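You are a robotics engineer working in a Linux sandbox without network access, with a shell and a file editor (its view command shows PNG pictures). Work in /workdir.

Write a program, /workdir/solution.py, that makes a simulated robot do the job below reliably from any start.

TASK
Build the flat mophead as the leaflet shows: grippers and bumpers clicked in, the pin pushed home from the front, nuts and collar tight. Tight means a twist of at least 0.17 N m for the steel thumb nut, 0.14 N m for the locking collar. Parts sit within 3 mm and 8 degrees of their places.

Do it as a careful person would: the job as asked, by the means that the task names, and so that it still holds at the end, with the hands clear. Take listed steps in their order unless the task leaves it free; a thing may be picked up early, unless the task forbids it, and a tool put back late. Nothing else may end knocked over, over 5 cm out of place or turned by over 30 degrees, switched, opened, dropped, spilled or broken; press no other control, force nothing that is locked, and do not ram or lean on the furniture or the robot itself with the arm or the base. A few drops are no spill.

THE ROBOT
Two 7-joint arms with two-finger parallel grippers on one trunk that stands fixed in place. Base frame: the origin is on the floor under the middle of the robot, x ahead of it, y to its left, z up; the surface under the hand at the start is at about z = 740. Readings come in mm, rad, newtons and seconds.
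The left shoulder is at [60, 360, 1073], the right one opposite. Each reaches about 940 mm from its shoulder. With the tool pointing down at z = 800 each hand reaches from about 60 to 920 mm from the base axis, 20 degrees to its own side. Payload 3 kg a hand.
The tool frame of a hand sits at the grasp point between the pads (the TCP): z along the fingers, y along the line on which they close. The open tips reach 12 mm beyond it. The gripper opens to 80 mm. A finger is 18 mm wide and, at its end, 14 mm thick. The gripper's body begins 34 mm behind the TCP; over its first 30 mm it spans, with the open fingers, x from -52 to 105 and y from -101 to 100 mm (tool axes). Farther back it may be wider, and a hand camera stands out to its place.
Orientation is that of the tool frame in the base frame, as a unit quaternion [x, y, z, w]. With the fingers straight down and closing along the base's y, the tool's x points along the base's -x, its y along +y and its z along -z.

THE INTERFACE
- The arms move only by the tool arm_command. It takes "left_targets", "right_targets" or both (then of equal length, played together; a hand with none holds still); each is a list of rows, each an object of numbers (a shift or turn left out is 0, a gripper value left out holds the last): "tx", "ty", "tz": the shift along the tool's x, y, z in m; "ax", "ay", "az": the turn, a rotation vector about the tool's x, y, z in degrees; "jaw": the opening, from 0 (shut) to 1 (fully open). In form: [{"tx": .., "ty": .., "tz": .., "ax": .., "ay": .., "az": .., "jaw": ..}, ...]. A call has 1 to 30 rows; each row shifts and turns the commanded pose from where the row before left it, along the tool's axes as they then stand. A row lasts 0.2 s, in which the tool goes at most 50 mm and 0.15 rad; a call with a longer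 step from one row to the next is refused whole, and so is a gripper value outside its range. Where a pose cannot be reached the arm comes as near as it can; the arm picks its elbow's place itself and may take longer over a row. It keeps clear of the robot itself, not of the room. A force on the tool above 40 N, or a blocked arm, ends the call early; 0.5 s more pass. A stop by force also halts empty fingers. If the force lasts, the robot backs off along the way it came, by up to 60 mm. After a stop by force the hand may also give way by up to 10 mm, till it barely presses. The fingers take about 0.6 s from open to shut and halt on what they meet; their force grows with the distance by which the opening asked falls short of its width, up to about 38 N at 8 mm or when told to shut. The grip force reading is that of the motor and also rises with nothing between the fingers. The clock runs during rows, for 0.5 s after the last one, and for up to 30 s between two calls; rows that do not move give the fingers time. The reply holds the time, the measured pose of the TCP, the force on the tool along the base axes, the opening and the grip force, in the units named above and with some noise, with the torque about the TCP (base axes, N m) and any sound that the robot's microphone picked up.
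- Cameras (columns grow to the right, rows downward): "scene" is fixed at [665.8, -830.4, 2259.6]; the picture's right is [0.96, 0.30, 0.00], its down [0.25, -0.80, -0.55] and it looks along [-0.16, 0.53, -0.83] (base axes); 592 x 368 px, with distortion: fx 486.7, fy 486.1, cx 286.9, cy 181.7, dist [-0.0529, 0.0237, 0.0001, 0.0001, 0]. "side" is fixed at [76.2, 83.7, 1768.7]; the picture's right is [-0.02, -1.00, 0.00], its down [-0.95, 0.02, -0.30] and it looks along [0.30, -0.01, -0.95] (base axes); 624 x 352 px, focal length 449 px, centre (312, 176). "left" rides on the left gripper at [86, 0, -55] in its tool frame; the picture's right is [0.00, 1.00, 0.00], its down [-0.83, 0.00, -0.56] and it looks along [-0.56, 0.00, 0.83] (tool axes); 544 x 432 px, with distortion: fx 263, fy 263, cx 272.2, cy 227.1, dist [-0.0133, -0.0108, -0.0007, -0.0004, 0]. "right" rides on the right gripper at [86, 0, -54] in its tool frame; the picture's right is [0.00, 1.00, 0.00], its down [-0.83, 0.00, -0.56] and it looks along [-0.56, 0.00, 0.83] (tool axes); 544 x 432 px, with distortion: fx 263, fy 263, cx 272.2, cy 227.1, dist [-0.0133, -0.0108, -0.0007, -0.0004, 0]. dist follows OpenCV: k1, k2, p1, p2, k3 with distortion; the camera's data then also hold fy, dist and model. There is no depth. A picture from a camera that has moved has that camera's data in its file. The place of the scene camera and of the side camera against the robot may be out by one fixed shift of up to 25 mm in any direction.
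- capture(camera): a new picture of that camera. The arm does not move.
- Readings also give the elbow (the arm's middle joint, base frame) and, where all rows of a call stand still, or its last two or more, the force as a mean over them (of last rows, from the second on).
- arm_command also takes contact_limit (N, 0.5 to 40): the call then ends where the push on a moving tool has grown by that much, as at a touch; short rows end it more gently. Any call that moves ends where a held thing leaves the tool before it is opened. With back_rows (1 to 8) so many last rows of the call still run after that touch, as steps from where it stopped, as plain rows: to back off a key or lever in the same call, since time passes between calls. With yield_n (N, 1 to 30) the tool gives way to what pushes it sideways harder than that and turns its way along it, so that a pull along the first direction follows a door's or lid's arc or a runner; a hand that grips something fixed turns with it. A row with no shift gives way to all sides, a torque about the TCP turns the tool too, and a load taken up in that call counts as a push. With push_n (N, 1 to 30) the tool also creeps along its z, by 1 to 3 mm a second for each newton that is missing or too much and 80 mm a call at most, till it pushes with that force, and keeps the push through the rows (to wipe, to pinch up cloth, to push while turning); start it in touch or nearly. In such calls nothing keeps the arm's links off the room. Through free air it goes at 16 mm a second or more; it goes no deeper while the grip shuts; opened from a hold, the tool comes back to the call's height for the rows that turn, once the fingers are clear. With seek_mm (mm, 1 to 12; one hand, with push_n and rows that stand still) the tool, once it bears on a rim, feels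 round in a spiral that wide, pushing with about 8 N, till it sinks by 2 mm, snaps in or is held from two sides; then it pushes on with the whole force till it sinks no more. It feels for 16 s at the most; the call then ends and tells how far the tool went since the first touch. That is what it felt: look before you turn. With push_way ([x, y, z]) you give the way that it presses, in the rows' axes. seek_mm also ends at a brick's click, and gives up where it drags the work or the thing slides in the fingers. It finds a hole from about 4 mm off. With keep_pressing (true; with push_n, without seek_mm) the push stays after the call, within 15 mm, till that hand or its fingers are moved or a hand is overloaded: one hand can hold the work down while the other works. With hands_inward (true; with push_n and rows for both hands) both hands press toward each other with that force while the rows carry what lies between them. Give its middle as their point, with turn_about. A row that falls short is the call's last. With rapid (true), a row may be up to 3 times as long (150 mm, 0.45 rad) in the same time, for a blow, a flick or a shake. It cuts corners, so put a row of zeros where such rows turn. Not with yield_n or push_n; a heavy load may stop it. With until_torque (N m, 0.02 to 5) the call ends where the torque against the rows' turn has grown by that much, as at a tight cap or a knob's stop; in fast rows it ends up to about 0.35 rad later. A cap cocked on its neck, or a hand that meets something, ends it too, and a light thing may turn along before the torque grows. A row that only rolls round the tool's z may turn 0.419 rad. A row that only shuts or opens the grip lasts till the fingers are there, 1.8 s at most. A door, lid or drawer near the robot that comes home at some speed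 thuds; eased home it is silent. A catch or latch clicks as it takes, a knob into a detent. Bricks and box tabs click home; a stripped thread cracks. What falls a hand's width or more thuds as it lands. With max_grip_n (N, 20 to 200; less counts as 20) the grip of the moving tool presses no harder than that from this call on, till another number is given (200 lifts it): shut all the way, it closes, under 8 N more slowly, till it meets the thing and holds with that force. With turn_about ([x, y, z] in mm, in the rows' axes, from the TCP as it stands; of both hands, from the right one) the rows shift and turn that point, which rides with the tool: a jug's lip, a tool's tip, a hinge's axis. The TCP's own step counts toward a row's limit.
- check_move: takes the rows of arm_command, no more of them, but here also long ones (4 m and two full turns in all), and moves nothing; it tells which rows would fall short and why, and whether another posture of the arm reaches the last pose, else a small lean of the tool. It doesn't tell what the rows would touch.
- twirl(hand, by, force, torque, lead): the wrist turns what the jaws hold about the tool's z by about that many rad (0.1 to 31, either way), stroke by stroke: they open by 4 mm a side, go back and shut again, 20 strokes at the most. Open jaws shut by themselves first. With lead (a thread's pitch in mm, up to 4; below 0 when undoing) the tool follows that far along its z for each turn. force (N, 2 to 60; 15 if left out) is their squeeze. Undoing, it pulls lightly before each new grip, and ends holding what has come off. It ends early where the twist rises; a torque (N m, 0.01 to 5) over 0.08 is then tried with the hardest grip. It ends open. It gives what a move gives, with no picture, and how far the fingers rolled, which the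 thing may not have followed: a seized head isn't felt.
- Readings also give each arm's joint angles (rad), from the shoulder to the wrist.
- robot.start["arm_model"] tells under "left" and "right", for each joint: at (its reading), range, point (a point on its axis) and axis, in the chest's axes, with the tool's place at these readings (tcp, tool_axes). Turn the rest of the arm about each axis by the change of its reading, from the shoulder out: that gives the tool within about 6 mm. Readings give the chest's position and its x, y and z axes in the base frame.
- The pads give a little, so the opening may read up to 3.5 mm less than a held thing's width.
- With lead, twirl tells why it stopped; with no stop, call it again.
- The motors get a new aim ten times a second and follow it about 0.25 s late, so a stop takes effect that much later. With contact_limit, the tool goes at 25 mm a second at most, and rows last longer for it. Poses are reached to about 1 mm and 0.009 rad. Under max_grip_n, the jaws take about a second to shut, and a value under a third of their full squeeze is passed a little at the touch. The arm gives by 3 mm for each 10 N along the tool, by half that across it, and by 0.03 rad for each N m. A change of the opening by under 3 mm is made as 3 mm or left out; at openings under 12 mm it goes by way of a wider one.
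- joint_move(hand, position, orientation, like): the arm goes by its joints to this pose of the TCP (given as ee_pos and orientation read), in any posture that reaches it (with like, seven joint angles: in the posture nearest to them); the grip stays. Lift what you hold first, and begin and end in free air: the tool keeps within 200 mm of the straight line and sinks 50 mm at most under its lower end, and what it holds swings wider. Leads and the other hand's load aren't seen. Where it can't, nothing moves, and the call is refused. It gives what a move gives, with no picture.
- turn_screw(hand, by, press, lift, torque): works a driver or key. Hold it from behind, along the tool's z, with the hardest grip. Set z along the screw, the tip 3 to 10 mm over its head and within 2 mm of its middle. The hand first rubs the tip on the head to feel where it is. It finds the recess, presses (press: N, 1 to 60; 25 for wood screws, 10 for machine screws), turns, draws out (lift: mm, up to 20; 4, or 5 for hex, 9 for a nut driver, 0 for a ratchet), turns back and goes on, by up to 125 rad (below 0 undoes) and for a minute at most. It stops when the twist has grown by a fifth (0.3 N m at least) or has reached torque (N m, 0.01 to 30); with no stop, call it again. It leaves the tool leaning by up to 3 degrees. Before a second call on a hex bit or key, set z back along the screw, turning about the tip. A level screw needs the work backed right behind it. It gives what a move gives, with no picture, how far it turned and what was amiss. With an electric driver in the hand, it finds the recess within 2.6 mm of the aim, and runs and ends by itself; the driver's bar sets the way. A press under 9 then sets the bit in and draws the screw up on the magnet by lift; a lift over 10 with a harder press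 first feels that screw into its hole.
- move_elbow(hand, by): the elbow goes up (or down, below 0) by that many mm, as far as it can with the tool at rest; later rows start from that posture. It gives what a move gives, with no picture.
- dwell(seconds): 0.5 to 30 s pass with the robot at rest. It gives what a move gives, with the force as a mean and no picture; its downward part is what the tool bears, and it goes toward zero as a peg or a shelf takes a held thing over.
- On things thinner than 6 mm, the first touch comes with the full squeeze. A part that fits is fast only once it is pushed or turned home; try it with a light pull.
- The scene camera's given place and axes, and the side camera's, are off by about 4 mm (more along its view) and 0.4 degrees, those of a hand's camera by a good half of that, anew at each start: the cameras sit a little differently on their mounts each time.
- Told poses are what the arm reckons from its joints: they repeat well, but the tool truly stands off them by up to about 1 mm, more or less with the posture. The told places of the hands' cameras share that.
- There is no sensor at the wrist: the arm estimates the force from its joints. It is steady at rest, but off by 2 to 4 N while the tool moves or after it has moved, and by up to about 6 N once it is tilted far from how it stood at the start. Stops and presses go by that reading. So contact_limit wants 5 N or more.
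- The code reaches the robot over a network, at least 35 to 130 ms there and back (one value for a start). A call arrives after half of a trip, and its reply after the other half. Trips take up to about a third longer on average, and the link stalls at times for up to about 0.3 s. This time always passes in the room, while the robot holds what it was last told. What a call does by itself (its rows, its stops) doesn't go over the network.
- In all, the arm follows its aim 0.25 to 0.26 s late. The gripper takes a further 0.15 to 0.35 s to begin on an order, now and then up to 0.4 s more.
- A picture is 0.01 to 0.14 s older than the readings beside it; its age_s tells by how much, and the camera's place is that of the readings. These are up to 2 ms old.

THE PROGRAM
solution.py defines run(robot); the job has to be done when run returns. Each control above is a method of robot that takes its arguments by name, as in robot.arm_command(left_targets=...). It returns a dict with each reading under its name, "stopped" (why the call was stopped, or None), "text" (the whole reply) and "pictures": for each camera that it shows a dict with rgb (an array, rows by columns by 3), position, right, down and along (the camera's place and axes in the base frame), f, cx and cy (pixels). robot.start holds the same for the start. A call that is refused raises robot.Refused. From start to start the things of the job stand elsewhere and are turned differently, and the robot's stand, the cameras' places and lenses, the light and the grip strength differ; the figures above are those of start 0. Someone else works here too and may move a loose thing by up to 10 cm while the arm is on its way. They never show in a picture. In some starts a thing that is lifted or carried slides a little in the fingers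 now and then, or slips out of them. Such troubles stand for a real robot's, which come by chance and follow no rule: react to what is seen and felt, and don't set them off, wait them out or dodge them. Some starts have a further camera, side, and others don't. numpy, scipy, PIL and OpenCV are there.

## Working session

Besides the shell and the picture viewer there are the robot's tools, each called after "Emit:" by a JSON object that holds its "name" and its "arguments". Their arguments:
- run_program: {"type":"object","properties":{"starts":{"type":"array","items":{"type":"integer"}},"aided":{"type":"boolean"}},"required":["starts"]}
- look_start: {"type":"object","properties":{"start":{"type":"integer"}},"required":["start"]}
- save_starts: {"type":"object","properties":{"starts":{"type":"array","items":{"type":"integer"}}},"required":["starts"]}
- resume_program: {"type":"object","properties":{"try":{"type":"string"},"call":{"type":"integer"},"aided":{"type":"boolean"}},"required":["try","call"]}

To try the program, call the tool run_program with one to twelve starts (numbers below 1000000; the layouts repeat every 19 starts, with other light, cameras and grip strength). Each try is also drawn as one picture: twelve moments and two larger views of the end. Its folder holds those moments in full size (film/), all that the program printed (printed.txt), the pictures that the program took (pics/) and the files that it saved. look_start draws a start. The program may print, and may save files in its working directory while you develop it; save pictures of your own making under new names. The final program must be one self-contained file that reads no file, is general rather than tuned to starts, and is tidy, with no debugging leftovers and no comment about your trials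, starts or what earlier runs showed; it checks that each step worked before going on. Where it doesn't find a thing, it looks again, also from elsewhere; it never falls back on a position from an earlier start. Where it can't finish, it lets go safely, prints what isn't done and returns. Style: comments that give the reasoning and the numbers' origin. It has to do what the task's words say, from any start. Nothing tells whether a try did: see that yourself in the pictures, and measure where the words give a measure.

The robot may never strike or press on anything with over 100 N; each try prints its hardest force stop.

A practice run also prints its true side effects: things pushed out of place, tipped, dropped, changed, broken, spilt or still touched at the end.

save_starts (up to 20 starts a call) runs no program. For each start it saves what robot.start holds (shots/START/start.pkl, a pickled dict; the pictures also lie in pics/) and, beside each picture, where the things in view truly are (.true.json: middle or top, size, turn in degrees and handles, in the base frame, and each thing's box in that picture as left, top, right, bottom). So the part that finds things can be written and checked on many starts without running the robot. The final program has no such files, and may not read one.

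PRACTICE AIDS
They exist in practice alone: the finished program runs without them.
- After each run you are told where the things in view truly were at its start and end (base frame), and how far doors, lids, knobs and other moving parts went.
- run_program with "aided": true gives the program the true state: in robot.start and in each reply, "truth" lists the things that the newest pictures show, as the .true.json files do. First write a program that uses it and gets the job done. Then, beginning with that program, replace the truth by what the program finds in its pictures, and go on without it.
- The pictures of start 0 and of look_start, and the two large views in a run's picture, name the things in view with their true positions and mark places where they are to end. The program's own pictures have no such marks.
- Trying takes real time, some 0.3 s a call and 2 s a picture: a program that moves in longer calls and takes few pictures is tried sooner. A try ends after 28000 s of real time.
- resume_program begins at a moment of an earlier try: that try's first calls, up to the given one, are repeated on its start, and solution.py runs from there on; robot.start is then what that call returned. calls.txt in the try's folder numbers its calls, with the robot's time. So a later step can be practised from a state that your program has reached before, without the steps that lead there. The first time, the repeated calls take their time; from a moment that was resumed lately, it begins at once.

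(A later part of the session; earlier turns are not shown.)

```bash
cd /workdir && cat src/g_job.py
```

```text
# ---------------------------------------------------------------------------------------------
# The job
# ---------------------------------------------------------------------------------------------

# The fork and the socket sit with play, so what goes onto them is aimed at them, not at the frame.
BASES = {'socket': ('fork', (3, 3, 1, 1, 0.3, 1)), 'pin': ('fork', (2, 2, 1, 0.3, 0.3, 1)), 'collar': ('socket', (3, 3, 1, 1, 1, 1))}
CLICKED = {'gripper': 14.2, 'bumper': 14.9}     # the parts that click in, and their heights
TIPS = 12.4                                     # how far the shut tips reach beyond the TCP


class Job:
    def __init__(self, robot):
        self.link = Link(robot)
        self.arms = [Arm(self.link, name) for name in ('left', 'right')]
        self.bench = Bench()
        self.planner = Planner(self.bench, self.arms)
        self.tight = []
        self.surveys = 0

    # Getting about and looking round

    def other(self, arm):
        return self.arms[arm is self.arms[0]]

    def try_routes(self, arm, goal, flipped=False):
        for start, end, joints in itertools.islice(self.planner.routes(arm, goal, flipped), 8):
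            arm.go(start)
            if arm.posture(end, joints):
                arm.go(goal)
                return True
        return False

    def travel(self, arm, goal, flipped=False):
        if not self.try_routes(arm, goal, flipped):
            self.park(arm)
            if not self.try_routes(arm, goal, flipped):
                raise Trouble(f'there is no clear way for the {arm.name} hand')

    def park(self, arm):
        if norm(arm.pose.to(arm.parked)) > 5 and not self.try_routes(arm, arm.parked):
            # With no way known to be clear, the one that begins high is the safest.
            arm.line(arm.pose.at_height(max(arm.pose.p[2], TABLE + 220)))
            arm.swing(arm.parked)

    def survey(self, leniency=0.0):
        """Each hand looks down from four places over its half of the table; every other time, from others."""
        shift = np.array([-30, -45]) * (self.surveys % 2)
        self.surveys += 1
        views = []
        for arm in self.arms:
            self.park(arm)
        for arm in self.arms:
            arm.jaw(80)
            own = []
            for x, y in np.array([(440, 370), (440, 125), (670, 125), (670, 370)]) + shift:
                arm.swing(Pose((x, y * arm.side, arm.parked.p[2]), arm.parked.R))
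                own.append(arm.look())
            arm.swing(arm.parked)
            if arm.tint is None:
                arm.calibrate(own)
            views += own
        self.bench.survey(views, leniency)

    def refit(self, thing, views):
        """Places a loose part more exactly. From afar, the socket's turn and the clamp's ends are in doubt."""
        kind, yaws = thing.kind, {'socket': range(0, 180, 30), 'clamp': (0, 180)}.get(thing.kind, (0,))
        fits = [fit_widely(views, thing.shape, thing.pose @ level(0, 0, 0, yaw), slack_at_rest(kind, thing.pose, 4, 8),
                           self.bench.hiding(thing)) for yaw in yaws]
        best = max(fits, key=lambda fit: fit.share + 0.03 * (fit is fits[0]))
        if best.share < 0.42:
            raise Trouble(f'the {PARTS[kind].name} is not where it was')
        thing.move(best.pose if kind == 'pin' or thing.tipped else best.pose.at_height(thing.pose.p[2]))

    def refit_frame(self, view, others):
        """The frame is loose, and work on it shifts it by a few mm."""
        frame = self.bench.frame

        def fit_from(*shift):
            return fit_shape([view], frame.shape, frame.pose @ level(*shift), (3, 3, 1.5, 0.3, 0.3, 1), others, (8, 5, 3, 2))

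        fit = fit_from(0, 0, 0)
        if fit.count < 40:
            return      # too little of it is in view to tell anything
        if fit.share < 0.6:
            fit = max((fit_from(*shift) for shift in mesh((-8, 0, 8), (-8, 0, 8), [0], (-2.5, 0, 2.5))), key=lambda fit: fit.share)
        if fit.share < 0.5:
            raise Trouble('the frame is not where it was')
        frame.move(level(*fit.pose.p[:2], TABLE, fit.pose.yaw))

    def refit_part(self, view, kind, seat, slack, others=(), offsets=(Pose(),)):
        """The best fit of a part that sits on the frame, at one of the offsets from its seat."""
        frame = self.bench.frame.pose
        others = [(self.bench.assembly(seat), frame), *others]
        return max((fit_shape([view], SHAPES[kind], frame @ seat @ offset, slack, others) for offset in offsets), key=lambda fit: fit.share)

    # Taking and leaving

    def take(self, planning):
        """Plans, looks from high up, plans anew if the part lies otherwise, looks from near by, and takes it."""
        for _ in range(3):
            plan = planning()
            if plan is None:
                raise Trouble('the part was not found, or no hand can get at it')
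            arm, thing = plan.arm, plan.thing
            thing.move(plan.start)
            self.park(self.other(arm))
            self.travel(arm, (plan.start @ plan.grip).raised(115))
            arm.jaw(plan.width + 12)
            high = arm.look()
            self.bench.check_unmoved(high)
            self.refit(thing, [high])
            change = plan.start.to(thing.pose)
            if norm(change[:2]) < 7 and norm(change[3:]) < 10:
                break
        else:
            raise Trouble(f'the {PARTS[thing.kind].name} looks different each time')
        arm.go((thing.pose @ plan.grip).raised(45), rest=1)
        self.refit(thing, [arm.look()])
        grasp = thing.pose @ plan.grip
        arm.go(grasp.raised(30), stride=8)
        if arm.feel(grasp, 8, 4):
            if arm.pose.p[2] > grasp.p[2] + 4:
                raise Trouble(f'something is in the way at the {PARTS[thing.kind].name}')
            arm.go(arm.pose.raised(1))
        self.grip(arm, thing, plan.width)
        return plan

    def grip(self, arm, thing, width):
        """Shuts the jaws, measures the part's pose in them while the table still fixes its height, and lifts it."""
        arm.jaw(0)
        if abs(arm.width - width) > 2.5:
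            raise Trouble(f'the jaws shut on {arm.width} mm, not on the {PARTS[thing.kind].name}')
        view = arm.look()
        fit = fit_widely([view], thing.shape, thing.pose, slack_at_rest(thing.kind, thing.pose, 2, 3), self.bench.hiding(thing))
        self.bench.loose.remove(thing)
        arm.load, arm.inhand, arm.held_width = thing, view.tool.inv @ fit.pose, arm.width
        arm.sighted = self.sight_load(arm, view, arm.inhand)
        arm.go(arm.pose.raised(26), stride=15)      # clear of the socket's stand
        if abs(arm.width - arm.held_width) > 3:
            self.set_down(arm)
            raise Trouble(f'the {PARTS[thing.kind].name} slides down in the fingers')

    def sight_load(self, arm, view, inhand):
        """The held part's pose in the tool as one picture gives it. It can slide along the pads and
        swivel between them."""
        shape = [Placed(solid, inhand, True) for solid in arm.load.shape]
        fit = fit_widely([view], shape, view.tool, (3, 0.5, 3, 0.5, 5, 0.5))
        return Fit(view.tool.inv @ fit.pose @ inhand, fit.share, fit.edges)

    def follow_load(self, arm, view):
        """Checks that the part is still held. One picture misjudges depth, so only a plain shift of
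        the outline from where it was first seen counts as a slide."""
        name = PARTS[arm.load.kind].name
        if abs(arm.width - arm.held_width) > 3:
            raise Trouble(f'the {name} has slipped from the fingers')
        now = self.sight_load(arm, view, arm.sighted.pose)
        if now.share < 0.5 * arm.sighted.share:
            raise Trouble(f'the {name} has shifted far in the fingers')
        slide = now.pose @ arm.sighted.pose.inv
        if any(np.abs(e.misses(view.tool @ slide) - e.misses(view.tool)).max() > 2.5 for e in now.edges):
            arm.inhand, arm.sighted = slide @ arm.inhand, now
        return [(arm.load.shape, view.tool @ arm.inhand)]

    def let_go(self, arm, gap=10):
        thing, pose = arm.load, arm.pose @ arm.inhand
        arm.load = None
        arm.jaw(arm.width + gap)
        return thing, pose

    def set_down(self, arm):
        """Puts the load down by feel, however it sits in the jaws."""
        arm.feel(arm.pose.at_height(TABLE), 6, 2.5)
        self.let_go(arm)

    def lay(self, arm, place, gap=10):
        """Sets the load on the table and opens the jaws."""
        self.travel(arm, (place @ arm.inhand.inv).raised(60))
        self.follow_load(arm, arm.look())
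        goal = place @ arm.inhand.inv
        arm.feel(goal.raised(5), 8, 4) or arm.feel(goal.raised(-4))
        if arm.pose.p[2] > goal.p[2] + 7:
            self.bench.fixed.append(clutter(place.p[:2] + mesh((-20, 20), (-20, 20))))
            raise Trouble('the free spot is taken')
        thing, pose = self.let_go(arm, gap)
        thing.move(at_rest(thing.kind, pose.p[:2], place.yaw))
        self.bench.loose.append(thing)
        return thing

    def move_aside(self, plan):
        tipped = plan.thing.tipped
        self.lay(plan.arm, plan.place)
        plan.arm.go(plan.arm.pose.raised(60))
        if tipped:
            self.survey()

    # Putting together

    def aim(self, arm, seat, turn=Pose()):
        """Looks, and tells where the tool must be for its load to sit in the seat."""
        view, kind = arm.look(), arm.load.kind
        held = self.follow_load(arm, view)
        self.refit_frame(view, held)
        place = self.bench.frame.pose @ seat
        if kind in BASES:
            base, slack = BASES[kind]
            fit = self.refit_part(view, base, PARTS[base].seats[0], slack, held)
            if fit.share < 0.4:
                raise Trouble(f'the {PARTS[base].name} is not in its place')
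            seen = fit.pose @ PARTS[base].seats[0].inv @ seat
            place = level(*seen.p[:2], seen.p[2] if kind == 'pin' else place.p[2], seen.yaw)
        return place @ turn @ arm.inhand.inv

    def mount(self, plan):
        """Lowers the held part into its seat, pushes it home and lets go."""
        arm, kind, seat, snaps = plan.arm, plan.thing.kind, plan.seat, self.link.snaps
        part, start = PARTS[kind], seat.raised(THREADS[kind].length if kind in THREADS else 0)
        turn = level(0, 0, 0, plan.place.yaw - (self.bench.frame.pose @ seat).yaw)
        goal = self.bench.frame.pose @ start @ turn @ arm.inhand.inv
        self.travel(arm, goal.raised(part.entry + 45))
        goal = self.aim(arm, start, turn)
        for _ in range(3):
            arm.go(goal.raised(part.entry + 10), rest=1)
            goal = self.aim(arm, start, turn)
            if self.lower(arm, goal, part) or self.link.snaps > snaps:
                break
            arm.feel(arm.pose.at_height(goal.p[2] + part.entry + 10), 10, 4)
        else:
            raise Trouble(f'the {part.name} does not go in')
        self.let_go(arm)
        self.bench.set_built(self.bench.built + [(kind, seat)])
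        arm.go(arm.pose.raised(50), rest=1)
        self.inspect(arm, kind, seat, start @ turn)
        if kind in CLICKED and self.link.snaps == snaps:
            self.press(arm, kind, seat)

    def lower(self, arm, goal, part):
        """Goes down till the part bears, and tells if it got home. On a rim it feels round for the way in."""
        def gap():
            return arm.pose.p[2] - goal.p[2]

        arm.go(goal.raised(part.entry + 3), stride=3)
        arm.feel(goal.raised(-4))
        if gap() > 2.5:
            # A part that has only caught on a chamfer goes on; a search would then drag the frame about.
            arm.push(8)
        if gap() > 2.5:
            arm.push(part.push, seek_mm=4)
        elif part.push > 20:
            arm.push(part.push)
        return gap() < 2.5

    def inspect(self, arm, kind, seat, expected):
        """Checks by sight that a part has stayed where it was left."""
        view = arm.look()
        self.refit_frame(view, [])
        frame = self.bench.frame.pose
        fit = fit_shape([view], SHAPES[kind], frame @ expected, (2, 2, 2, 1, 1, 2 * (kind not in ROUND)), [(self.bench.assembly(seat), frame)])
        if fit.share < 0.3 or norm((frame @ expected).to(fit.pose)[:3]) > 5:
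            self.bench.set_built([entry for entry in self.bench.built if entry[1] is not seat])
            raise Trouble(f'the {PARTS[kind].name} does not sit in its place')

    def press(self, arm, kind, seat):
        """Clicks a part in with the shut tips."""
        top = downward((self.bench.frame.pose @ seat)((0, 0, CLICKED[kind] + TIPS)), arm.pose.yaw)
        arm.jaw(0)
        arm.go(top.raised(35), top.raised(7))
        arm.feel(top.raised(-4))
        arm.push(30)
        arm.go(top.raised(50))

    def screw(self, kind, seat):
        """Screws a nut or the collar down in strokes, and tightens it."""
        thread, width = THREADS[kind], PARTS[kind].holds[0][3]
        tcp = (self.bench.frame.pose @ seat).raised(thread.height).p
        plan = self.planner.screwing(kind, tcp)
        if plan is None:
            raise Trouble(f'no hand has room to turn the {PARTS[kind].name}')
        _, arm, yaw, stroke = plan
        self.park(self.other(arm))
        self.travel(arm, downward(tcp, yaw).raised(50))
        arm.jaw(width + 10)
        view = arm.look()
        self.bench.check_unmoved(view)
        self.refit_frame(view, [])
        fit = self.refit_part(view, kind, seat, (2, 2, 1, 0, 0, 0), offsets=[level(0, 0, up) for up in np.linspace(0, thread.length, 3)])
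        if fit.share < 0.5:
            raise Trouble(f'the {PARTS[kind].name} is not on its thread')
        ready = downward((*fit.pose.p[:2], tcp[2]), yaw)
        arm.go(ready.raised(25))
        if arm.feel(ready, 8, 4) and arm.pose.p[2] > tcp[2] + 3:
            raise Trouble(f'the fingers do not pass round the {PARTS[kind].name}')

        def twist(angle, torque):
            """One stroke at a time, so that the hand stays where it has room. Tells if the torque was met."""
            reply = self.link.call('twirl', hand=arm.name, by=np.radians(angle), torque=torque, lead=thread.pitch)
            arm.go(ready)
            return 'torque asked' in (reply['stopped'] or '')

        if not any(twist(stroke, thread.tight) for _ in range(int(2 * 360 * thread.length / thread.pitch / stroke))):
            raise Trouble(f'the {PARTS[kind].name} does not get tight')
        # Half as much again for margin, or as much as the pads can give before they slip.
        twist(30, 1.6 * thread.tight)
        arm.go(ready.raised(50), rest=1)
        self.inspect(arm, kind, seat, seat)
        self.tight.append(seat)

    def insert_pin(self, plan):
        arm, seat = plan.arm, plan.seat
        # The jaws open by 2 mm a side only, so that the pin can't roll off while the hand tilts.
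        pin = self.lay(arm, plan.place, 4)
        arm.go(arm.pose.raised(2), (pin.pose @ PIN_HOLD).raised(3), rest=1)
        self.refit(pin, [arm.look()])
        grasp = at_rest('pin', pin.pose.p[:2], plan.place.yaw) @ PIN_HOLD
        arm.go(grasp.raised(3))
        if arm.feel(grasp.raised(-4), 5, 1):
            arm.go(arm.pose.raised(1.2), rest=1)
        self.grip(arm, pin, plan.width)

        def short(gap):
            return Pose((-gap, 0, 0))

        self.travel(arm, self.bench.frame.pose @ seat @ short(60) @ arm.inhand.inv, flipped=True)
        goal = self.aim(arm, seat)
        self.hold_frame(self.other(arm))
        way = (self.bench.frame.pose @ seat).R[:, 0]

        def gap():
            return (goal.p - arm.pose.p) @ way

        try:
            for _ in range(3):
                for ahead in (50, 41):
                    arm.go(goal.moved(-ahead * way), rest=1)
                    goal = self.aim(arm, seat)
                arm.go(goal.moved(-36 * way), rest=1)
                arm.feel(goal.moved(2 * way), 6)
                if gap() > 28:
                    arm.push(12, way, seek_mm=3)
                if gap() < 28:
                    # It catches as it enters the rear cheek. The held frame stands 14 N.
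                    arm.feel(goal.moved(4 * way), PARTS['pin'].push, 1)
                if gap() < 8:
                    break
                arm.line(arm.pose.moved((gap() - 50) * way), stride=3)
            else:
                raise Trouble('the pin does not go in')
            self.let_go(arm)
            self.bench.set_built(self.bench.built + [('pin', seat)])
            arm.go(arm.pose.moved(-30 * way), rest=1)
            self.push_pin_home(arm, 0)
        finally:
            helper = self.other(arm)
            helper.line(helper.pose.raised(70))
            self.park(helper)

    def hold_frame(self, arm):
        """Presses the loose frame to the table, on a rear gripper, turned to keep clear of the other hand."""
        frame = self.bench.frame.pose
        top = downward(frame((-arm.side * RING_X, RING_Y, PLATE + CLICKED['gripper'] + TIPS)), frame.yaw + 90 - arm.side * 140)
        arm.jaw(0)
        self.travel(arm, top.raised(70))
        arm.go(top.raised(6))
        arm.feel(top.raised(-4))
        arm.push(30, keep_pressing=True)

    def push_pin_home(self, arm, least):
        """With the hand in front of the pin: pushes it in with the shut tips, so many times at least
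        and till it is seen to be home. The pictures put its head up to 1.5 mm too far out."""
        seat = PARTS['pin'].seats[0]
        for pushes in range(4):
            view = arm.look()
            self.refit_frame(view, [])
            fork = self.refit_part(view, 'fork', PARTS['fork'].seats[0], BASES['pin'][1]).pose
            home = fork @ PARTS['fork'].seats[0].inv @ seat
            fit = self.refit_part(view, 'pin', seat, (3, 1, 1, 0, 0.3, 0.3), offsets=[Pose((-out, 0, 0)) for out in (0, 4, 8, 12)])
            out = -home.to(fit.pose)[0]
            if fit.share > 0.4 and out < 2.5 and pushes >= least:
                return
            # At this slant the tips' front edge lies 15 mm ahead of the TCP and 3.7 mm under it.
            touch = level(*home.p, home.yaw) @ downward((-PIN_HEAD - 15, 0, 3.7), 180, PIN_TILT)
            way, back = home.R[:, 0], arm.pose
            arm.jaw(0)
            arm.go(touch.moved(-(out + 6) * way), rest=1)
            arm.feel(touch.moved(1.5 * way), 6 + out, 1)
            arm.go(back, rest=1)
            arm.jaw(30)
        raise Trouble('the pin is not home')

    def check_pin(self):
        """Twisting the collar works the pin out a little."""
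        before = self.bench.frame.pose @ PARTS['pin'].seats[0] @ Pose((-35, 0, 0)) @ PIN_HOLD
        best = cheapest((self.planner.cost(arm, before, 30, [self.bench.frame], (0, 50), True), arm) for arm in self.arms)
        if best is None:
            raise Trouble('no hand gets in front of the pin')
        arm = best[1]
        self.park(self.other(arm))
        arm.jaw(30)
        self.travel(arm, before.moved(before.R[:, 2] * (-30, -30, 0)), flipped=True)
        arm.go(before, rest=1)
        self.push_pin_home(arm, 1)

    # The steps, and what is done when one goes wrong

    def free_pin(self):
        if self.planner.freeing_pin():
            self.move_aside(self.take(self.planner.freeing_pin))

    def fit_part(self, kind, count):
        """Sees to it that so many parts of a kind are on the frame."""
        moved = []
        while len(PARTS[kind].seats) - len(self.bench.open_seats(kind)) < count:
            plan = self.take(lambda: self.planner.next_move(kind, moved))
            if plan.seat is None:
                self.move_aside(plan)
                moved.append(plan.thing)
                if len(moved) > 4:
                    raise Trouble(f'no hand can get at the {PARTS[kind].name}')
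            elif kind == 'pin':
                self.insert_pin(plan)
            else:
                self.mount(plan)
        for _, seat in [entry for entry in self.bench.built if entry[0] == kind and kind in THREADS]:
            if seat not in self.tight:
                self.screw(kind, seat)

    def stand_clear(self, anywhere=False):
        """Lays what is held at a free place, or just where it is, and takes the hands away."""
        for arm in sorted(self.arms, key=lambda arm: arm.pose.p[2]):
            if arm.load and arm.width > 8:
                if not anywhere:
                    arm.feel(arm.pose.at_height(max(arm.pose.p[2], TABLE + 110)), 15, 5)
                    self.travel(arm, (self.planner.putting_down(arm) @ arm.inhand.inv).raised(60))
                self.set_down(arm)
            arm.load = None
            if arm.pose.p[2] < TABLE + 160:
                arm.jaw(arm.width + 6)
                arm.line(arm.pose.raised(50))
            self.park(arm)

    def attempt(self, step, tries=6):
        """Does a step; after a trouble it clears the hands, looks round again and begins the step anew."""
        for failures in range(tries):
            try:
                if failures or self.bench.frame is None:
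                    self.stand_clear(anywhere=failures > 3)
                    self.survey(0.04 * max(failures - 1, 0))
                step()
                return True
            except Trouble as trouble:
                print(f'Trouble: {trouble}.')
        return False

    def steps(self):
        yield 'making room for the pin', self.free_pin
        for kind, part in PARTS.items():
            for count in range(1, len(part.seats) + 1):
                yield f'{part.name} {count} of {len(part.seats)}', functools.partial(self.fit_part, kind, count)
        yield 'the last check of the pin', self.check_pin


def run(robot):
    job = Job(robot)
    undone = list(job.steps())
    while undone and job.attempt(undone[0][1]):
        undone.pop(0)
    for anywhere in (False, True):
        try:
            job.stand_clear(anywhere)
            break
        except Trouble as trouble:
            print(f'The hands are not clear: {trouble}.')
    print(f"Not done: {', '.join(name for name, _ in undone)}." if undone else 'The mophead is built.')
```

```bash
cd /workdir && cat src/a_geo.py src/b_vis.py
```

```text
import copy
import functools
import itertools
from collections import namedtuple

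import cv2
import numpy as np
from scipy.spatial.transform import Rotation


# ---------------------------------------------------------------------------------------------
# Geometry. Lengths are in mm and angles in degrees, unless a name says otherwise.
# ---------------------------------------------------------------------------------------------

def rot(axis, degrees):
    return cv2.Rodrigues(np.eye(3)['xyz'.index(axis)] * np.radians(degrees))[0]


def turn_of(matrix):
    """The rotation vector of a matrix, in degrees."""
    return np.degrees(Rotation.from_matrix(matrix).as_rotvec())


def wrap(angle, period=360.0):
    return (angle + period / 2) % period - period / 2


def norm(vector):
    return float(np.linalg.norm(vector))


class Pose:
    """A rigid placement: outer = R @ inner + p."""

    def __init__(self, p=(0, 0, 0), R=None):
        self.p = np.array(p, float)
        self.R = np.eye(3) if R is None else np.array(R, float)

    def __matmul__(self, other):
        return Pose(self.R @ other.p + self.p, self.R @ other.R)

    def __call__(self, points):
        return np.asarray(points, float) @ self.R.T + self.p

    def __repr__(self):
        return f'({self.p[0]:.1f}, {self.p[1]:.1f}, {self.p[2]:.1f}; yaw {self.yaw:.1f}, lean {self.lean:.1f})'

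    @property
    def inv(self):
        return Pose(-self.R.T @ self.p, self.R.T)

    @property
    def yaw(self):
        """Taken from the y axis, which stays level when a tool tilts forward."""
        return float(np.degrees(np.arctan2(-self.R[0, 1], self.R[1, 1])))

    @property
    def lean(self):
        return float(np.degrees(np.arccos(min(1.0, abs(self.R[2, 2])))))

    def moved(self, shift):
        return Pose(self.p + shift, self.R)

    def raised(self, by):
        return self.moved((0, 0, by))

    def at_height(self, z):
        return Pose((*self.p[:2], z), self.R)

    def nudged(self, by):
        """Shifted by by[:3] and turned by by[3:], both in its own axes."""
        return self @ Pose(by[:3], cv2.Rodrigues(np.radians(by[3:6]))[0])

    def to(self, other):
        """The nudge that takes this pose to the other."""
        step = self.inv @ other
        return np.r_[step.p, turn_of(step.R)]


def level(x, y, z, yaw=0.0):
    return Pose((x, y, z), rot('z', yaw))


def downward(p, yaw=0.0, tilt=0.0):
    """A tool pose with the fingers down, tilted away from the camera's side by tilt."""
    return Pose(p, rot('z', yaw) @ rot('y', 180 - tilt))


def spaced(lo, hi, step):
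    count = max(1, int(round((hi - lo) / step)))
    return lo + (np.arange(count) + 0.5) * (hi - lo) / count


class Box:
    """A box along a part's axes. The tone names its colour; drawn tells if its edges are matched."""

    def __init__(self, x, y, z, tone='grey', drawn=True):
        self.lo, self.hi = np.sort(np.array([x, y, z], float), axis=1).T
        self.tone, self.drawn = tone, drawn

    def enter(self, eye, rays, grow=0.0):
        """How far along each ray the solid begins (inf for a miss)."""
        rays = np.where(np.abs(rays) < 1e-9, 1e-9, rays)
        a, b = (self.lo - grow - eye) / rays, (self.hi + grow - eye) / rays
        near, far = np.minimum(a, b).max(1), np.maximum(a, b).min(1)
        return np.where((near < far) & (far > 0), near, np.inf)

    def distance(self, points):
        out = np.maximum(self.lo - points, points - self.hi)
        return np.linalg.norm(np.maximum(out, 0), axis=1) + np.minimum(out.max(1), 0)

    @property
    def corners(self):
        return mesh(*zip(self.lo, self.hi))

    def outline(self, eye, step):
        """Points along the edges, and the edges' directions there."""
        points, tangents = [], []
        for k in range(3):
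            i, j = (k + 1) % 3, (k + 2) % 3
            along = spaced(self.lo[k], self.hi[k], step)
            for a, b in itertools.product((self.lo, self.hi), repeat=2):
                edge = np.empty((len(along), 3))
                edge[:, i], edge[:, j], edge[:, k] = a[i], b[j], along
                points.append(edge)
                tangents.append(np.tile(np.eye(3)[k], (len(along), 1)))
        return np.vstack(points), np.vstack(tangents)


class Round:
    """A cylinder along one of a part's axes; with a bore it is a tube."""

    def __init__(self, axis, at, radius, span, tone='grey', drawn=True, bore=0.0):
        self.k = 'xyz'.index(axis)
        self.across = [i for i in range(3) if i != self.k]
        self.at, self.radius, self.span = np.array(at, float), radius, np.sort(span)
        self.tone, self.drawn, self.bore = tone, drawn, bore

    def _within(self, eye, rays, radius):
        e, d = eye[self.across] - self.at, rays[:, self.across]
        a, b = (d * d).sum(1) + 1e-12, d @ e
        root = np.sqrt(np.maximum(b * b - a * (e @ e - radius * radius), 0))
        return (-b - root) / a, (-b + root) / a

    def enter(self, eye, rays, grow=0.0):
        d = np.where(np.abs(rays[:, self.k]) < 1e-9, 1e-9, rays[:, self.k])
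        a, b = (self.span[0] - grow - eye[self.k]) / d, (self.span[1] + grow - eye[self.k]) / d
        near, far = self._within(eye, rays, self.radius + grow)
        near, far = np.maximum(near, np.minimum(a, b)), np.minimum(far, np.maximum(a, b))
        if self.bore:
            first, last = self._within(eye, rays, self.bore - grow)
            near = np.where((first < near) & (near < last), last, near)
        return np.where((near < far) & (far > 0), near, np.inf)

    def _lift(self, across, along):
        points = np.empty((len(across), 3))
        points[:, self.across], points[:, self.k] = across, along
        return points

    def rims(self, step):
        points, tangents = [], []
        for radius in filter(None, (self.radius, self.bore)):
            angle = spaced(0, 2 * np.pi, min(step / radius, 0.5))
            ring = np.c_[np.cos(angle), np.sin(angle)]
            for end in self.span:
                points.append(self._lift(self.at + radius * ring, end))
                tangents.append(self._lift(ring[:, ::-1] * [-1, 1], 0))
        return points, tangents

    def outline(self, eye, step):
        """The rims, and the two lines along which the eye's rays graze the side."""
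        points, tangents = self.rims(step)
        e = eye[self.across] - self.at
        half = np.arccos(min(1.0, self.radius / (np.hypot(*e) + 1e-9)))
        along = spaced(*self.span, step)
        for angle in np.arctan2(e[1], e[0]) + np.array([-half, half]):
            graze = self.at + self.radius * np.array([np.cos(angle), np.sin(angle)])
            points.append(self._lift(np.tile(graze, (len(along), 1)), along))
            tangents.append(self._lift(np.zeros((len(along), 2)), 1))
        return np.vstack(points), np.vstack(tangents)


class Hole(Round):
    """A narrow bore, of which only the mouths are seen."""

    def __init__(self, axis, at, radius, span):
        super().__init__(axis, at, radius, span, 'hole')

    def enter(self, eye, rays, grow=0.0):
        return np.full(len(rays), np.inf)

    def outline(self, eye, step):
        return tuple(map(np.vstack, self.rims(step / 2)))


class Placed:
    """A solid of one part, as it sits on another."""

    def __init__(self, solid, pose, drawn):
        self.solid, self.pose, self.back = solid, pose, pose.inv
        self.tone, self.drawn = solid.tone, solid.drawn and drawn

    def enter(self, eye, rays, grow=0.0):
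        return self.solid.enter(self.back(eye), rays @ self.pose.R, grow)

    def outline(self, eye, step):
        points, tangents = self.solid.outline(self.back(eye), step)
        return self.pose(points), tangents @ self.pose.R.T


def first_hit(solids, eye, rays, grow=0.0):
    """How far along each ray the nearest solid lies, and which one that is."""
    depth = np.array([solid.enter(eye, rays, grow) for solid in solids])
    return depth.min(0), depth.argmin(0)


def mesh(*axes):
    return np.stack(np.meshgrid(*axes, indexing='ij'), -1).reshape(-1, len(axes))


def skin(shape, pose, step):
    """Points on a shape's edges and on the faces that show from above, with their tones."""
    eye = pose.inv(pose.p + (0, 1, 1e5))
    edges = [pose(solid.outline(eye, step)[0]) for solid in shape]
    which = np.concatenate([np.full(len(edge), k) for k, edge in enumerate(edges)])
    edges = np.vstack(edges)
    rays = pose.inv(mesh(*(spaced(lo, hi, step) for lo, hi in zip(edges.min(0)[:2], edges.max(0))), pose.p[2:])) - eye
    depth, hit = first_hit(shape, eye, rays)
    met = np.isfinite(depth)
    tones = np.array([solid.tone for solid in shape])[np.r_[which, hit[met]]]
    return np.vstack([edges, pose(eye + rays[met] * depth[met, None])]), tones


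# ---------------------------------------------------------------------------------------------
# The parts, as measured in close pictures. Each has its origin under its middle, as it stands
# on the table. The frame's x runs along it, and its y points to the back.
# ---------------------------------------------------------------------------------------------

TABLE = 740.0               # as the task gives it; every descent is guarded by force
SIDES = (1, -1)
ROUND = ('gripper', 'nut', 'collar')
CORNERS = tuple(itertools.product(SIDES, SIDES))
PLATE = 10.0                # the frame's thickness
BLOCK_TOP = 24.0            # the top of the blocks that carry the studs
STUD_X, STUD_TOP = 64.0, 51.0
RING_X, RING_Y, RING_TOP = 124.0, 24.0, 14.0
PEG_X, PEG_Y, PEG_TOP = 176.0, 26.0, 17.0
CLAMP_HOLE = 12.5           # from the clamp's middle
CHEEK, FORK_TOP, FORK_FLOOR, FORK_HOLE = 14.4, 44.8, 18.5, 34.0
SOCKET_TOP = 95.5
PIN_HEAD, PIN_SHAFT = 17.3, 32.2    # the pin's origin is on its axis, under the head; x to the tip

SHAPES = {
    'frame': [Box((-190, 190), (-45, 45), (0, PLATE), drawn=False)]
    + [Box((s * 42.15, s * 77.85), (-9.85, 9.85), (PLATE, BLOCK_TOP - 0.1), 'black') for s in SIDES]
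    + [Round('z', (s * STUD_X, 0), 3, (BLOCK_TOP - 0.1, STUD_TOP), drawn=False) for s in SIDES]
    + [Round('z', (s * RING_X, t * RING_Y), 14.4, (PLATE, RING_TOP), 'black', bore=10.65) for s, t in CORNERS]
    + [Box((s * 22.6, s * 37.85), (t * 5.6, t * 9.9), (PLATE, BLOCK_TOP - 0.1), 'black') for s, t in CORNERS]
    + [Round('z', (s * PEG_X, t * PEG_Y), 4, (PLATE, PEG_TOP), drawn=False) for s, t in CORNERS],
    'gripper': [Round('z', (0, 0), 14.3, (5.5, 14.2), 'blue'), Round('z', (0, 0), 10, (0, 5.5), 'blue', drawn=False)],
    'bumper': [Box((-13.85, 13.85), (-46.8, 46.8), (0.4, 14.9), 'yellow')],
    'fork': [Box((-21.65, 21.65), (-14.2, 14.2), (0.3, 17), 'green'), Round('x', (0, 8.9), 4.8, (-37.1, 37.1), 'green')]
    + [Box((-13.8, 13.8), (s * 7.5, s * CHEEK), (17, FORK_TOP - 0.2), 'green') for s in SIDES]
    + [Hole('y', (0, FORK_HOLE), 4.5, (s * 7.5, s * CHEEK)) for s in SIDES],
    'clamp': [Box((-26.3, 26.3), (-14.35, 14.35), (0, 16.8)), Hole('z', (CLAMP_HOLE, 0), 3.75, (6, 16.8))],
    'nut': [Round('z', (0, 0), 12, (4, 13.9)), Hole('z', (0, 0), 3.25, (4, 13.9))],
    'socket': [Box((-11.8, 11.8), (-6.85, 6.85), (0, 33.3), 'black'), Hole('y', (0, 15.4), 4.35, (-6.85, 6.85)),
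               Round('z', (0, 0), 15.7, (33.3, 77.8), 'black'), Round('z', (0, 0), 13.9, (77.8, 95), 'black')],
    'pin': [Round('x', (0, 0), 7.2, (-PIN_HEAD, 0), 'red'), Round('x', (0, 0), 3.95, (0, PIN_SHAFT - 0.5))],
    'collar': [Round('z', (0, 0), 19.65, (0.2, 21.7), 'red', bore=15.2)],
    # An A3 board that leans back by 27 degrees on a prop; its origin is under the middle of its foot.
    'leaflet': [Placed(Box((-210, 210), (0, 4), (0, 297)), Pose(R=rot('x', -27)), False),
                Box((-210, 210), (10, 193), (0, 5), drawn=False)],
}


# height: of the TCP over the part's base (the pin's axis); it keeps the tips 2 to 3 mm off what lies below.
# entry: how deep the part goes in. push: in N; a click takes up to 22. seats: its places in the frame's axes.
# holds: the hand's yaw and place on the part, and the width that the jaws then read; the best comes first.
# The order of the parts is the leaflet's.
Part = namedtuple('Part', 'name height entry push seats holds')
PARTS = {
    'gripper': Part('cloth gripper', 18, 4, 26, [level(s * RING_X, t * RING_Y, PLATE) for s, t in CORNERS], [(0, 0, 0, 27.5)]),
    'bumper': Part('bumper', 15, 7, 26, [level(s * PEG_X, 0, PLATE) for s in SIDES],
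                   [(90, 0, y, 27.4) for y in (0, 16, -16, 36, -36)]),
    'fork': Part('fork', 39, 14, 8, [level(0, 0, PLATE)], [(0, 0, 0, 28.7), (90, 0, 11, 27.5), (90, 0, -11, 27.5)]),
    'clamp': Part('clamp', 15, 33.5, 8, [level(s * (STUD_X - CLAMP_HOLE), 0, 17.5, 90 - 90 * s) for s in SIDES],
                  [(yaw, x, 0, 28.5) for x in (0, 14, -14) for yaw in (0, 180)] + [(yaw, 0, 0, 52.4) for yaw in (90, 270)]),
    'nut': Part('thumb nut', 15.5, 10.5, 6, [level(s * STUD_X, 0, 34.5) for s in SIDES], [(0, 0, 0, 23.8)]),
    'socket': Part('socket', 72, 26.5, 8, [level(0, 0, PLATE + FORK_FLOOR)], [(yaw, 0, 0, 31.7) for yaw in range(0, 180, 30)]),
    'pin': Part('pin', 6.7, PIN_SHAFT, 13, [level(0, -CHEEK, PLATE + FORK_HOLE, 90)], [(180, 0, 0, 13.5), (0, 0, 0, 13.5)]),
    'collar': Part('collar', 19, 9.5, 6, [level(0, 0, 106)], [(0, 0, 0, 38.9)]),
}

# length: how far the part is screwed down. height: of the TCP over its final base, such that the pads
# have it all the way. tight: the task's least twist in N m.
Thread = namedtuple('Thread', 'pitch length height tight')
THREADS = {'nut': Thread(1.0, 6.0, 17, 0.17), 'collar': Thread(3.0, 8.5, 20, 0.14)}


def fingers(width):
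    """The fingers at an opening, in tool axes: the pad with its holder, and the stem above."""
    return [Box(x, (s * (width / 2 + lo), s * (width / 2 + hi)), z)
            for s in SIDES for x, lo, hi, z in (((-9, 9), 0, 14.5, (-6, 10.5)), ((-10.5, 10.5), 9, 21, (-18, -4)),
                                                ((-10.5, 10.5), 12, 27, (-40, -18)))]


def hand(width):
    """Fingers, body, the box at its back and the camera with its strut, as they show in the pictures."""
    return fingers(width) + [Box((-21, 21), (-101, 101), (-50, -34)), Box((-32, 32), (-103, 103), (-110, -44)),
                             Box((-52, -31), (-18, 18), (-82, -36)), Box((72, 106), (-46, 46), (-88, -44)),
                             Box((30, 75), (-20, 20), (-100, -66))]


HAND_CORNERS = np.vstack([box.corners for box in hand(80)])


# ---------------------------------------------------------------------------------------------
# Seeing: a shape's edges are laid over a picture and moved until they lie on its edges.
# ---------------------------------------------------------------------------------------------

TONES = ('table', 'grey', 'black', 'blue', 'green', 'yellow', 'red', 'other')
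HIDDEN = -1


class View:
    """One picture with its camera. fix is the camera's true pose in the axes of the told one,
    and tint the table's colour in this camera."""

    def __init__(self, picture, fix=None, tint=None):
        self.rgb = np.asarray(picture['rgb'])
        axes = np.array([picture['right'], picture['down'], picture['along']]).T
        self.told = Pose(picture['position'], Rotation.from_matrix(axes).as_matrix())
        self.camera = self.told if fix is None else self.told @ fix
        self.focal = np.array([picture['f'], picture.get('fy', picture['f'])], float)
        self.centre = np.array([picture['cx'], picture['cy']], float)
        self.dist = np.array(picture.get('dist', np.zeros(5)), float)
        self.size = np.array(self.rgb.shape[1::-1])
        self.tint = tint
        self.tool = None
        self.hand = []
        self._maps = {}

    def project(self, points):
        local = self.camera.inv(points)
        x, y = np.moveaxis(local[..., :2] / np.maximum(local[..., 2:], 1e-3), -1, 0)
        k1, k2, p1, p2, k3 = self.dist
        r2 = np.minimum(x * x + y * y, 2.5)     # the lens model folds back outside the picture
        gain = 1 + r2 * (k1 + r2 * (k2 + r2 * k3))
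        bent = [x * gain + 2 * p1 * x * y + p2 * (r2 + 2 * x * x), y * gain + 2 * p2 * x * y + p1 * (r2 + 2 * y * y)]
        return np.stack(bent, -1) * self.focal + self.centre

    def rays(self, pixels):
        flat = (np.asarray(pixels, float).reshape(-1, 1, 2) - self.centre) / self.focal
        flat = cv2.undistortPoints(flat, np.eye(3), self.dist).reshape(-1, 2)
        return np.c_[flat, np.ones(len(flat))] @ self.camera.R.T

    def at_height(self, pixels, z):
        rays = self.rays(pixels)
        return self.camera.p + rays * ((z - self.camera.p[2]) / np.minimum(rays[:, 2:], -1e-3))

    def shows(self, points, others=(), margin=1.0):
        """Which points lie in the picture, hidden neither by the fingers nor by the other things."""
        pixels = self.project(points)
        seen = ((pixels > 4) & (pixels < self.size - 5)).all(-1)
        for solids, pose, grow in self.hand + [(solids, pose, margin) for solids, pose in others]:
            if seen.any():
                eye = pose.inv(self.camera.p)
                seen[seen] = first_hit(solids, eye, pose.inv(points[seen]) - eye, grow)[0] > 1
        return seen

    def map(self, name):
        """Lab colours; or blueness, greenness and brightness as logarithms; or each pixel's index in
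        TONES; or a measure that rises into things of one tone whatever the light."""
        if name not in self._maps:
            if name == 'lab':
                lab = cv2.cvtColor(self.rgb.astype(np.float32) / 255, cv2.COLOR_RGB2Lab)
                self._maps[name] = cv2.GaussianBlur(lab, (0, 0), 0.6)
            elif name == 'log':
                r, g, b = cv2.split(np.log(cv2.GaussianBlur(self.rgb.astype(np.float32), (0, 0), 1.0) + 4))
                self._maps[name] = np.stack([b - r, g - r, (r + g + b) / 3], -1)
            elif name == 'tones':
                # The beige top varies by 0.03 in blueness, and metal is bluer by 0.1 to 0.3.
                # Shadows darken the top by 0.5, and black plastic is darker by 1 or more.
                blue, green, light = np.moveaxis(self.map('log') - self.tint, -1, 0)
                tests = {'blue': (blue > 0.6) & (green < 0.6 * blue), 'green': (green > 0.2) & (green > 0.6 * blue),
                         'yellow': (blue < -0.6) & (green > 0.35 * blue), 'red': green < -0.35, 'black': light < -0.9,
                         'grey': blue > 0.085, 'table': blue > -0.15}
                self._maps[name] = np.select(list(tests.values()), [TONES.index(t) for t in tests], TONES.index('other'))
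            else:
                r, g, b = cv2.split(cv2.GaussianBlur(self.rgb.astype(np.float32), (0, 0), 0.7))
                total = r + g + b + 20
                self._maps.update(black=-0.35 * np.log(total), blue=(b - r) / total, yellow=(g - b) / total,
                                  green=1.3 * (g - r) / total, red=(r - g) / total)
        return self._maps[name]

    def sample(self, name, pixels):
        at = np.asarray(pixels, np.float32)
        return cv2.remap(self.map(name), at[..., 0], at[..., 1], cv2.INTER_LINEAR, borderMode=cv2.BORDER_REPLICATE)


class Edges:
    """Points on edges of a shape, with their normals in a view. side is +1 where the tone lies
    along the normal, -1 where it lies against it and 0 where the contrast may go either way."""

    def __init__(self, view, points, normals, tones, side):
        self.view, self.points, self.normals, self.tones, self.side = view, points, normals, tones, side

    @classmethod
    def of(cls, view, shape, pose, others=(), spacing=3.5):
        """The edges that the view should show, about spacing pixels apart."""
        eye = pose.inv(view.camera.p)
        drawn = [solid for solid in shape if solid.drawn]
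        outlines = [solid.outline(eye, spacing * norm(eye) / view.focal[0]) for solid in drawn]
        points, tangents = (np.vstack(column) for column in zip(*outlines))
        tones = np.concatenate([[solid.tone] * len(line[0]) for solid, line in zip(drawn, outlines)])
        pixels = view.project(pose(points))
        along = view.project(pose(points + tangents * 0.5)) - pixels
        length = np.linalg.norm(along, axis=1)
        keep = view.shows(pose(points), others) & (first_hit(shape, eye, points - eye, -0.06)[0] > 1)
        keep &= length > 0.1 * view.focal[0] / np.linalg.norm(points - eye, axis=1)     # not seen end-on
        points, tones, pixels = points[keep], tones[keep], pixels[keep]
        normals = (along[keep] / length[keep, None])[:, ::-1] * [1, -1]
        side = np.zeros(len(points))
        names = np.array([solid.tone for solid in shape])
        for sign in SIDES if len(points) else ():
            depth, which = first_hit(shape, eye, view.rays(pixels + sign * 0.7 * normals) @ pose.R)
            side += sign * (np.isfinite(depth) & (names[which] == tones))
        # Of coloured solids only the silhouette is sure to show; bare metal shows its creases too.
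        either = np.isin(tones, ('grey', 'hole'))
        side[either] = 0
        keep = either | (side != 0)
        return cls(view, points[keep], normals[keep], tones[keep], side[keep])

    def strength(self, pose, offsets):
        """How much the picture looks like this edge, at offsets (half a pixel apart) along each normal."""
        wider = np.r_[offsets[0] - np.arange(4, 0, -1) / 2, offsets, offsets[-1] + np.arange(1, 5) / 2]
        grid = self.view.project(pose(self.points))[:, None] + wider[None, :, None] * self.normals[:, None]
        lab = self.view.sample('lab', grid)
        strength = np.linalg.norm(lab[:, 5:-3] - lab[:, 3:-5], axis=2)
        for tone in set(self.tones[self.side != 0]):
            rows = (self.tones == tone) & (self.side != 0)
            tint = self.view.sample(tone, grid[rows])
            strength[rows] *= np.clip((tint[:, 8:] - tint[:, :-8]) * self.side[rows, None] / 0.08, 0, 1)
        return strength

    def match(self, pose, reach):
        """Finds the picture's edge within reach pixels of each point; a strong, near one wins."""
        offsets = np.arange(-reach, reach + 0.1, 0.5)
        strength = self.strength(pose, offsets)
        peaks = np.zeros_like(strength)
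        inner = strength[:, 1:-1]
        peaks[:, 1:-1] = np.where((inner >= strength[:, :-2]) & (inner > strength[:, 2:]), inner, 0)
        best = (np.sqrt(peaks) * np.exp(-0.75 * (offsets / reach) ** 2)).argmax(1).clip(1, len(offsets) - 2)
        rows = np.arange(len(best))
        a, b, c = (strength[rows, best + k] for k in (-1, 0, 1))
        offset = offsets[best] + np.clip(0.25 * (a - c) / np.minimum(a - 2 * b + c, -1e-6), -0.25, 0.25)
        self.found = self.view.project(pose(self.points)) + offset[:, None] * self.normals
        self.weight = np.clip((peaks[rows, best] - 0.8) / 2.5, 0, 1)    # grain makes steps of under 1

    def misses(self, pose):
        return ((self.view.project(pose(self.points)) - self.found) * self.normals).sum(1)


class Fit:
    """A pose found in pictures. count edge points should show, and share of them were met within a pixel."""

    def __init__(self, pose, share=0.0, edges=()):
        self.pose, self.share, self.edges = pose, share, edges
        self.count = sum(len(e.points) for e in edges)


def fit_edges(edges_at, pose, slack, reaches=(6, 4, 2.5, 2)):
    """Robust least squares on the pose. slack is how far it may be off, in its own six freedoms."""
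    slack = np.array(slack, float) + 1e-4
    start, nudge = pose, np.zeros(6)
    for reach in reaches:
        edges = [e for e in edges_at(pose) if len(e.points)]
        if sum(len(e.points) for e in edges) < 8:
            return Fit(pose)
        for e in edges:
            e.match(pose, reach)

        def misses(by):
            return np.concatenate([e.misses(start.nudged(by)) for e in edges])

        base = misses(nudge)
        slope = np.stack([(misses(nudge + 0.01 * axis) - base) / 0.01 for axis in np.eye(6)], 1)
        trust = np.concatenate([e.weight for e in edges])
        step = np.zeros(6)
        for _ in range(8):
            # Neighbouring points err alike, so each counts as if it were good to 0.8 pixel only.
            weight = trust / (1 + ((base + slope @ step) / (reach / 4)) ** 2) ** 1.5 / 0.8 ** 2
            normal = slope.T @ (slope * weight[:, None]) + np.diag(slack ** -2)
            step = -np.linalg.solve(normal, slope.T @ (weight * base) + nudge / slack ** 2)
        nudge = nudge + step
        pose = start.nudged(nudge)
    met = np.minimum(2 * trust, 1) * (np.abs(base + slope @ step) < 1)
    return Fit(pose, float(met.mean()), edges)


def fit_shape(views, shape, pose, slack, others=(), reaches=(6, 4, 2.5, 2)):
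    return fit_edges(lambda at: [Edges.of(view, shape, at, others) for view in views], pose, slack, reaches)


def fit_widely(views, shape, pose, slack, others=()):
    """Highlights on bare metal can trap a fit, so a poor one is tried again from starts round it."""
    best = fit_shape(views, shape, pose, slack, others, (8, 5, 3, 2))
    steps = [sign * step for step in np.diag(slack) if step.max() >= 2 for sign in SIDES]
    for step in steps * 2:
        if best.share < 0.75:
            fit = fit_shape(views, shape, best.pose.nudged(step), slack, others, (5, 3, 2, 2))
            best = fit if fit.share > best.share + 0.05 else best
    return best


def camera_fix(view, width):
    """The camera's true place on its mount, from the two black pads, whose place in the tool is known.

    The told turn of the camera is good to 0.25 degrees, which matters little so near by.
    """
    points, inward = [], []
    for s in SIDES:
        y, z = s * (width / 2 + np.linspace(2, 7.5, 8)), np.linspace(-3, 8, 14)
        points += [np.c_[0 * y + 8.5, y, 0 * y + 10.15], np.c_[0 * y - 8.5, y, 0 * y - 5.15],
                   np.c_[0 * z + 8.5, 0 * z + s * (width / 2 + 9.5), z]]
        inward += [[0, 0, -1]] * 8 + [[0, 0, 1]] * 8 + [[0, -s, 0]] * 14
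    points, inward = np.vstack(points), np.array(inward, float)
    tangents = np.cross(inward, [1, 0, 0])

    def edges_at(pose):
        pixels = view.project(pose(points))
        normals = (view.project(pose(points + tangents)) - pixels)[:, ::-1] * [1, -1]
        normals /= np.linalg.norm(normals, axis=1)[:, None]
        side = np.sign(((view.project(pose(points + inward)) - pixels) * normals).sum(1))
        return [Edges(view, points, normals, np.array(['black'] * len(points)), side)]

    slack = (6, 6, 6, 0, 0, 0.3)
    starts = [view.tool.moved(view.camera.R @ shift) for shift in itertools.product((-2.5, 2.5), (-2.5, 2.5), (-4, 4))]
    best = max((fit_edges(edges_at, start, slack, (10, 6, 3, 2)) for start in starts), key=lambda fit: fit.share)
    best = fit_edges(edges_at, best.pose, slack, (2, 2))
    return view.told.inv @ view.tool @ best.pose.inv @ view.camera, best.share
```

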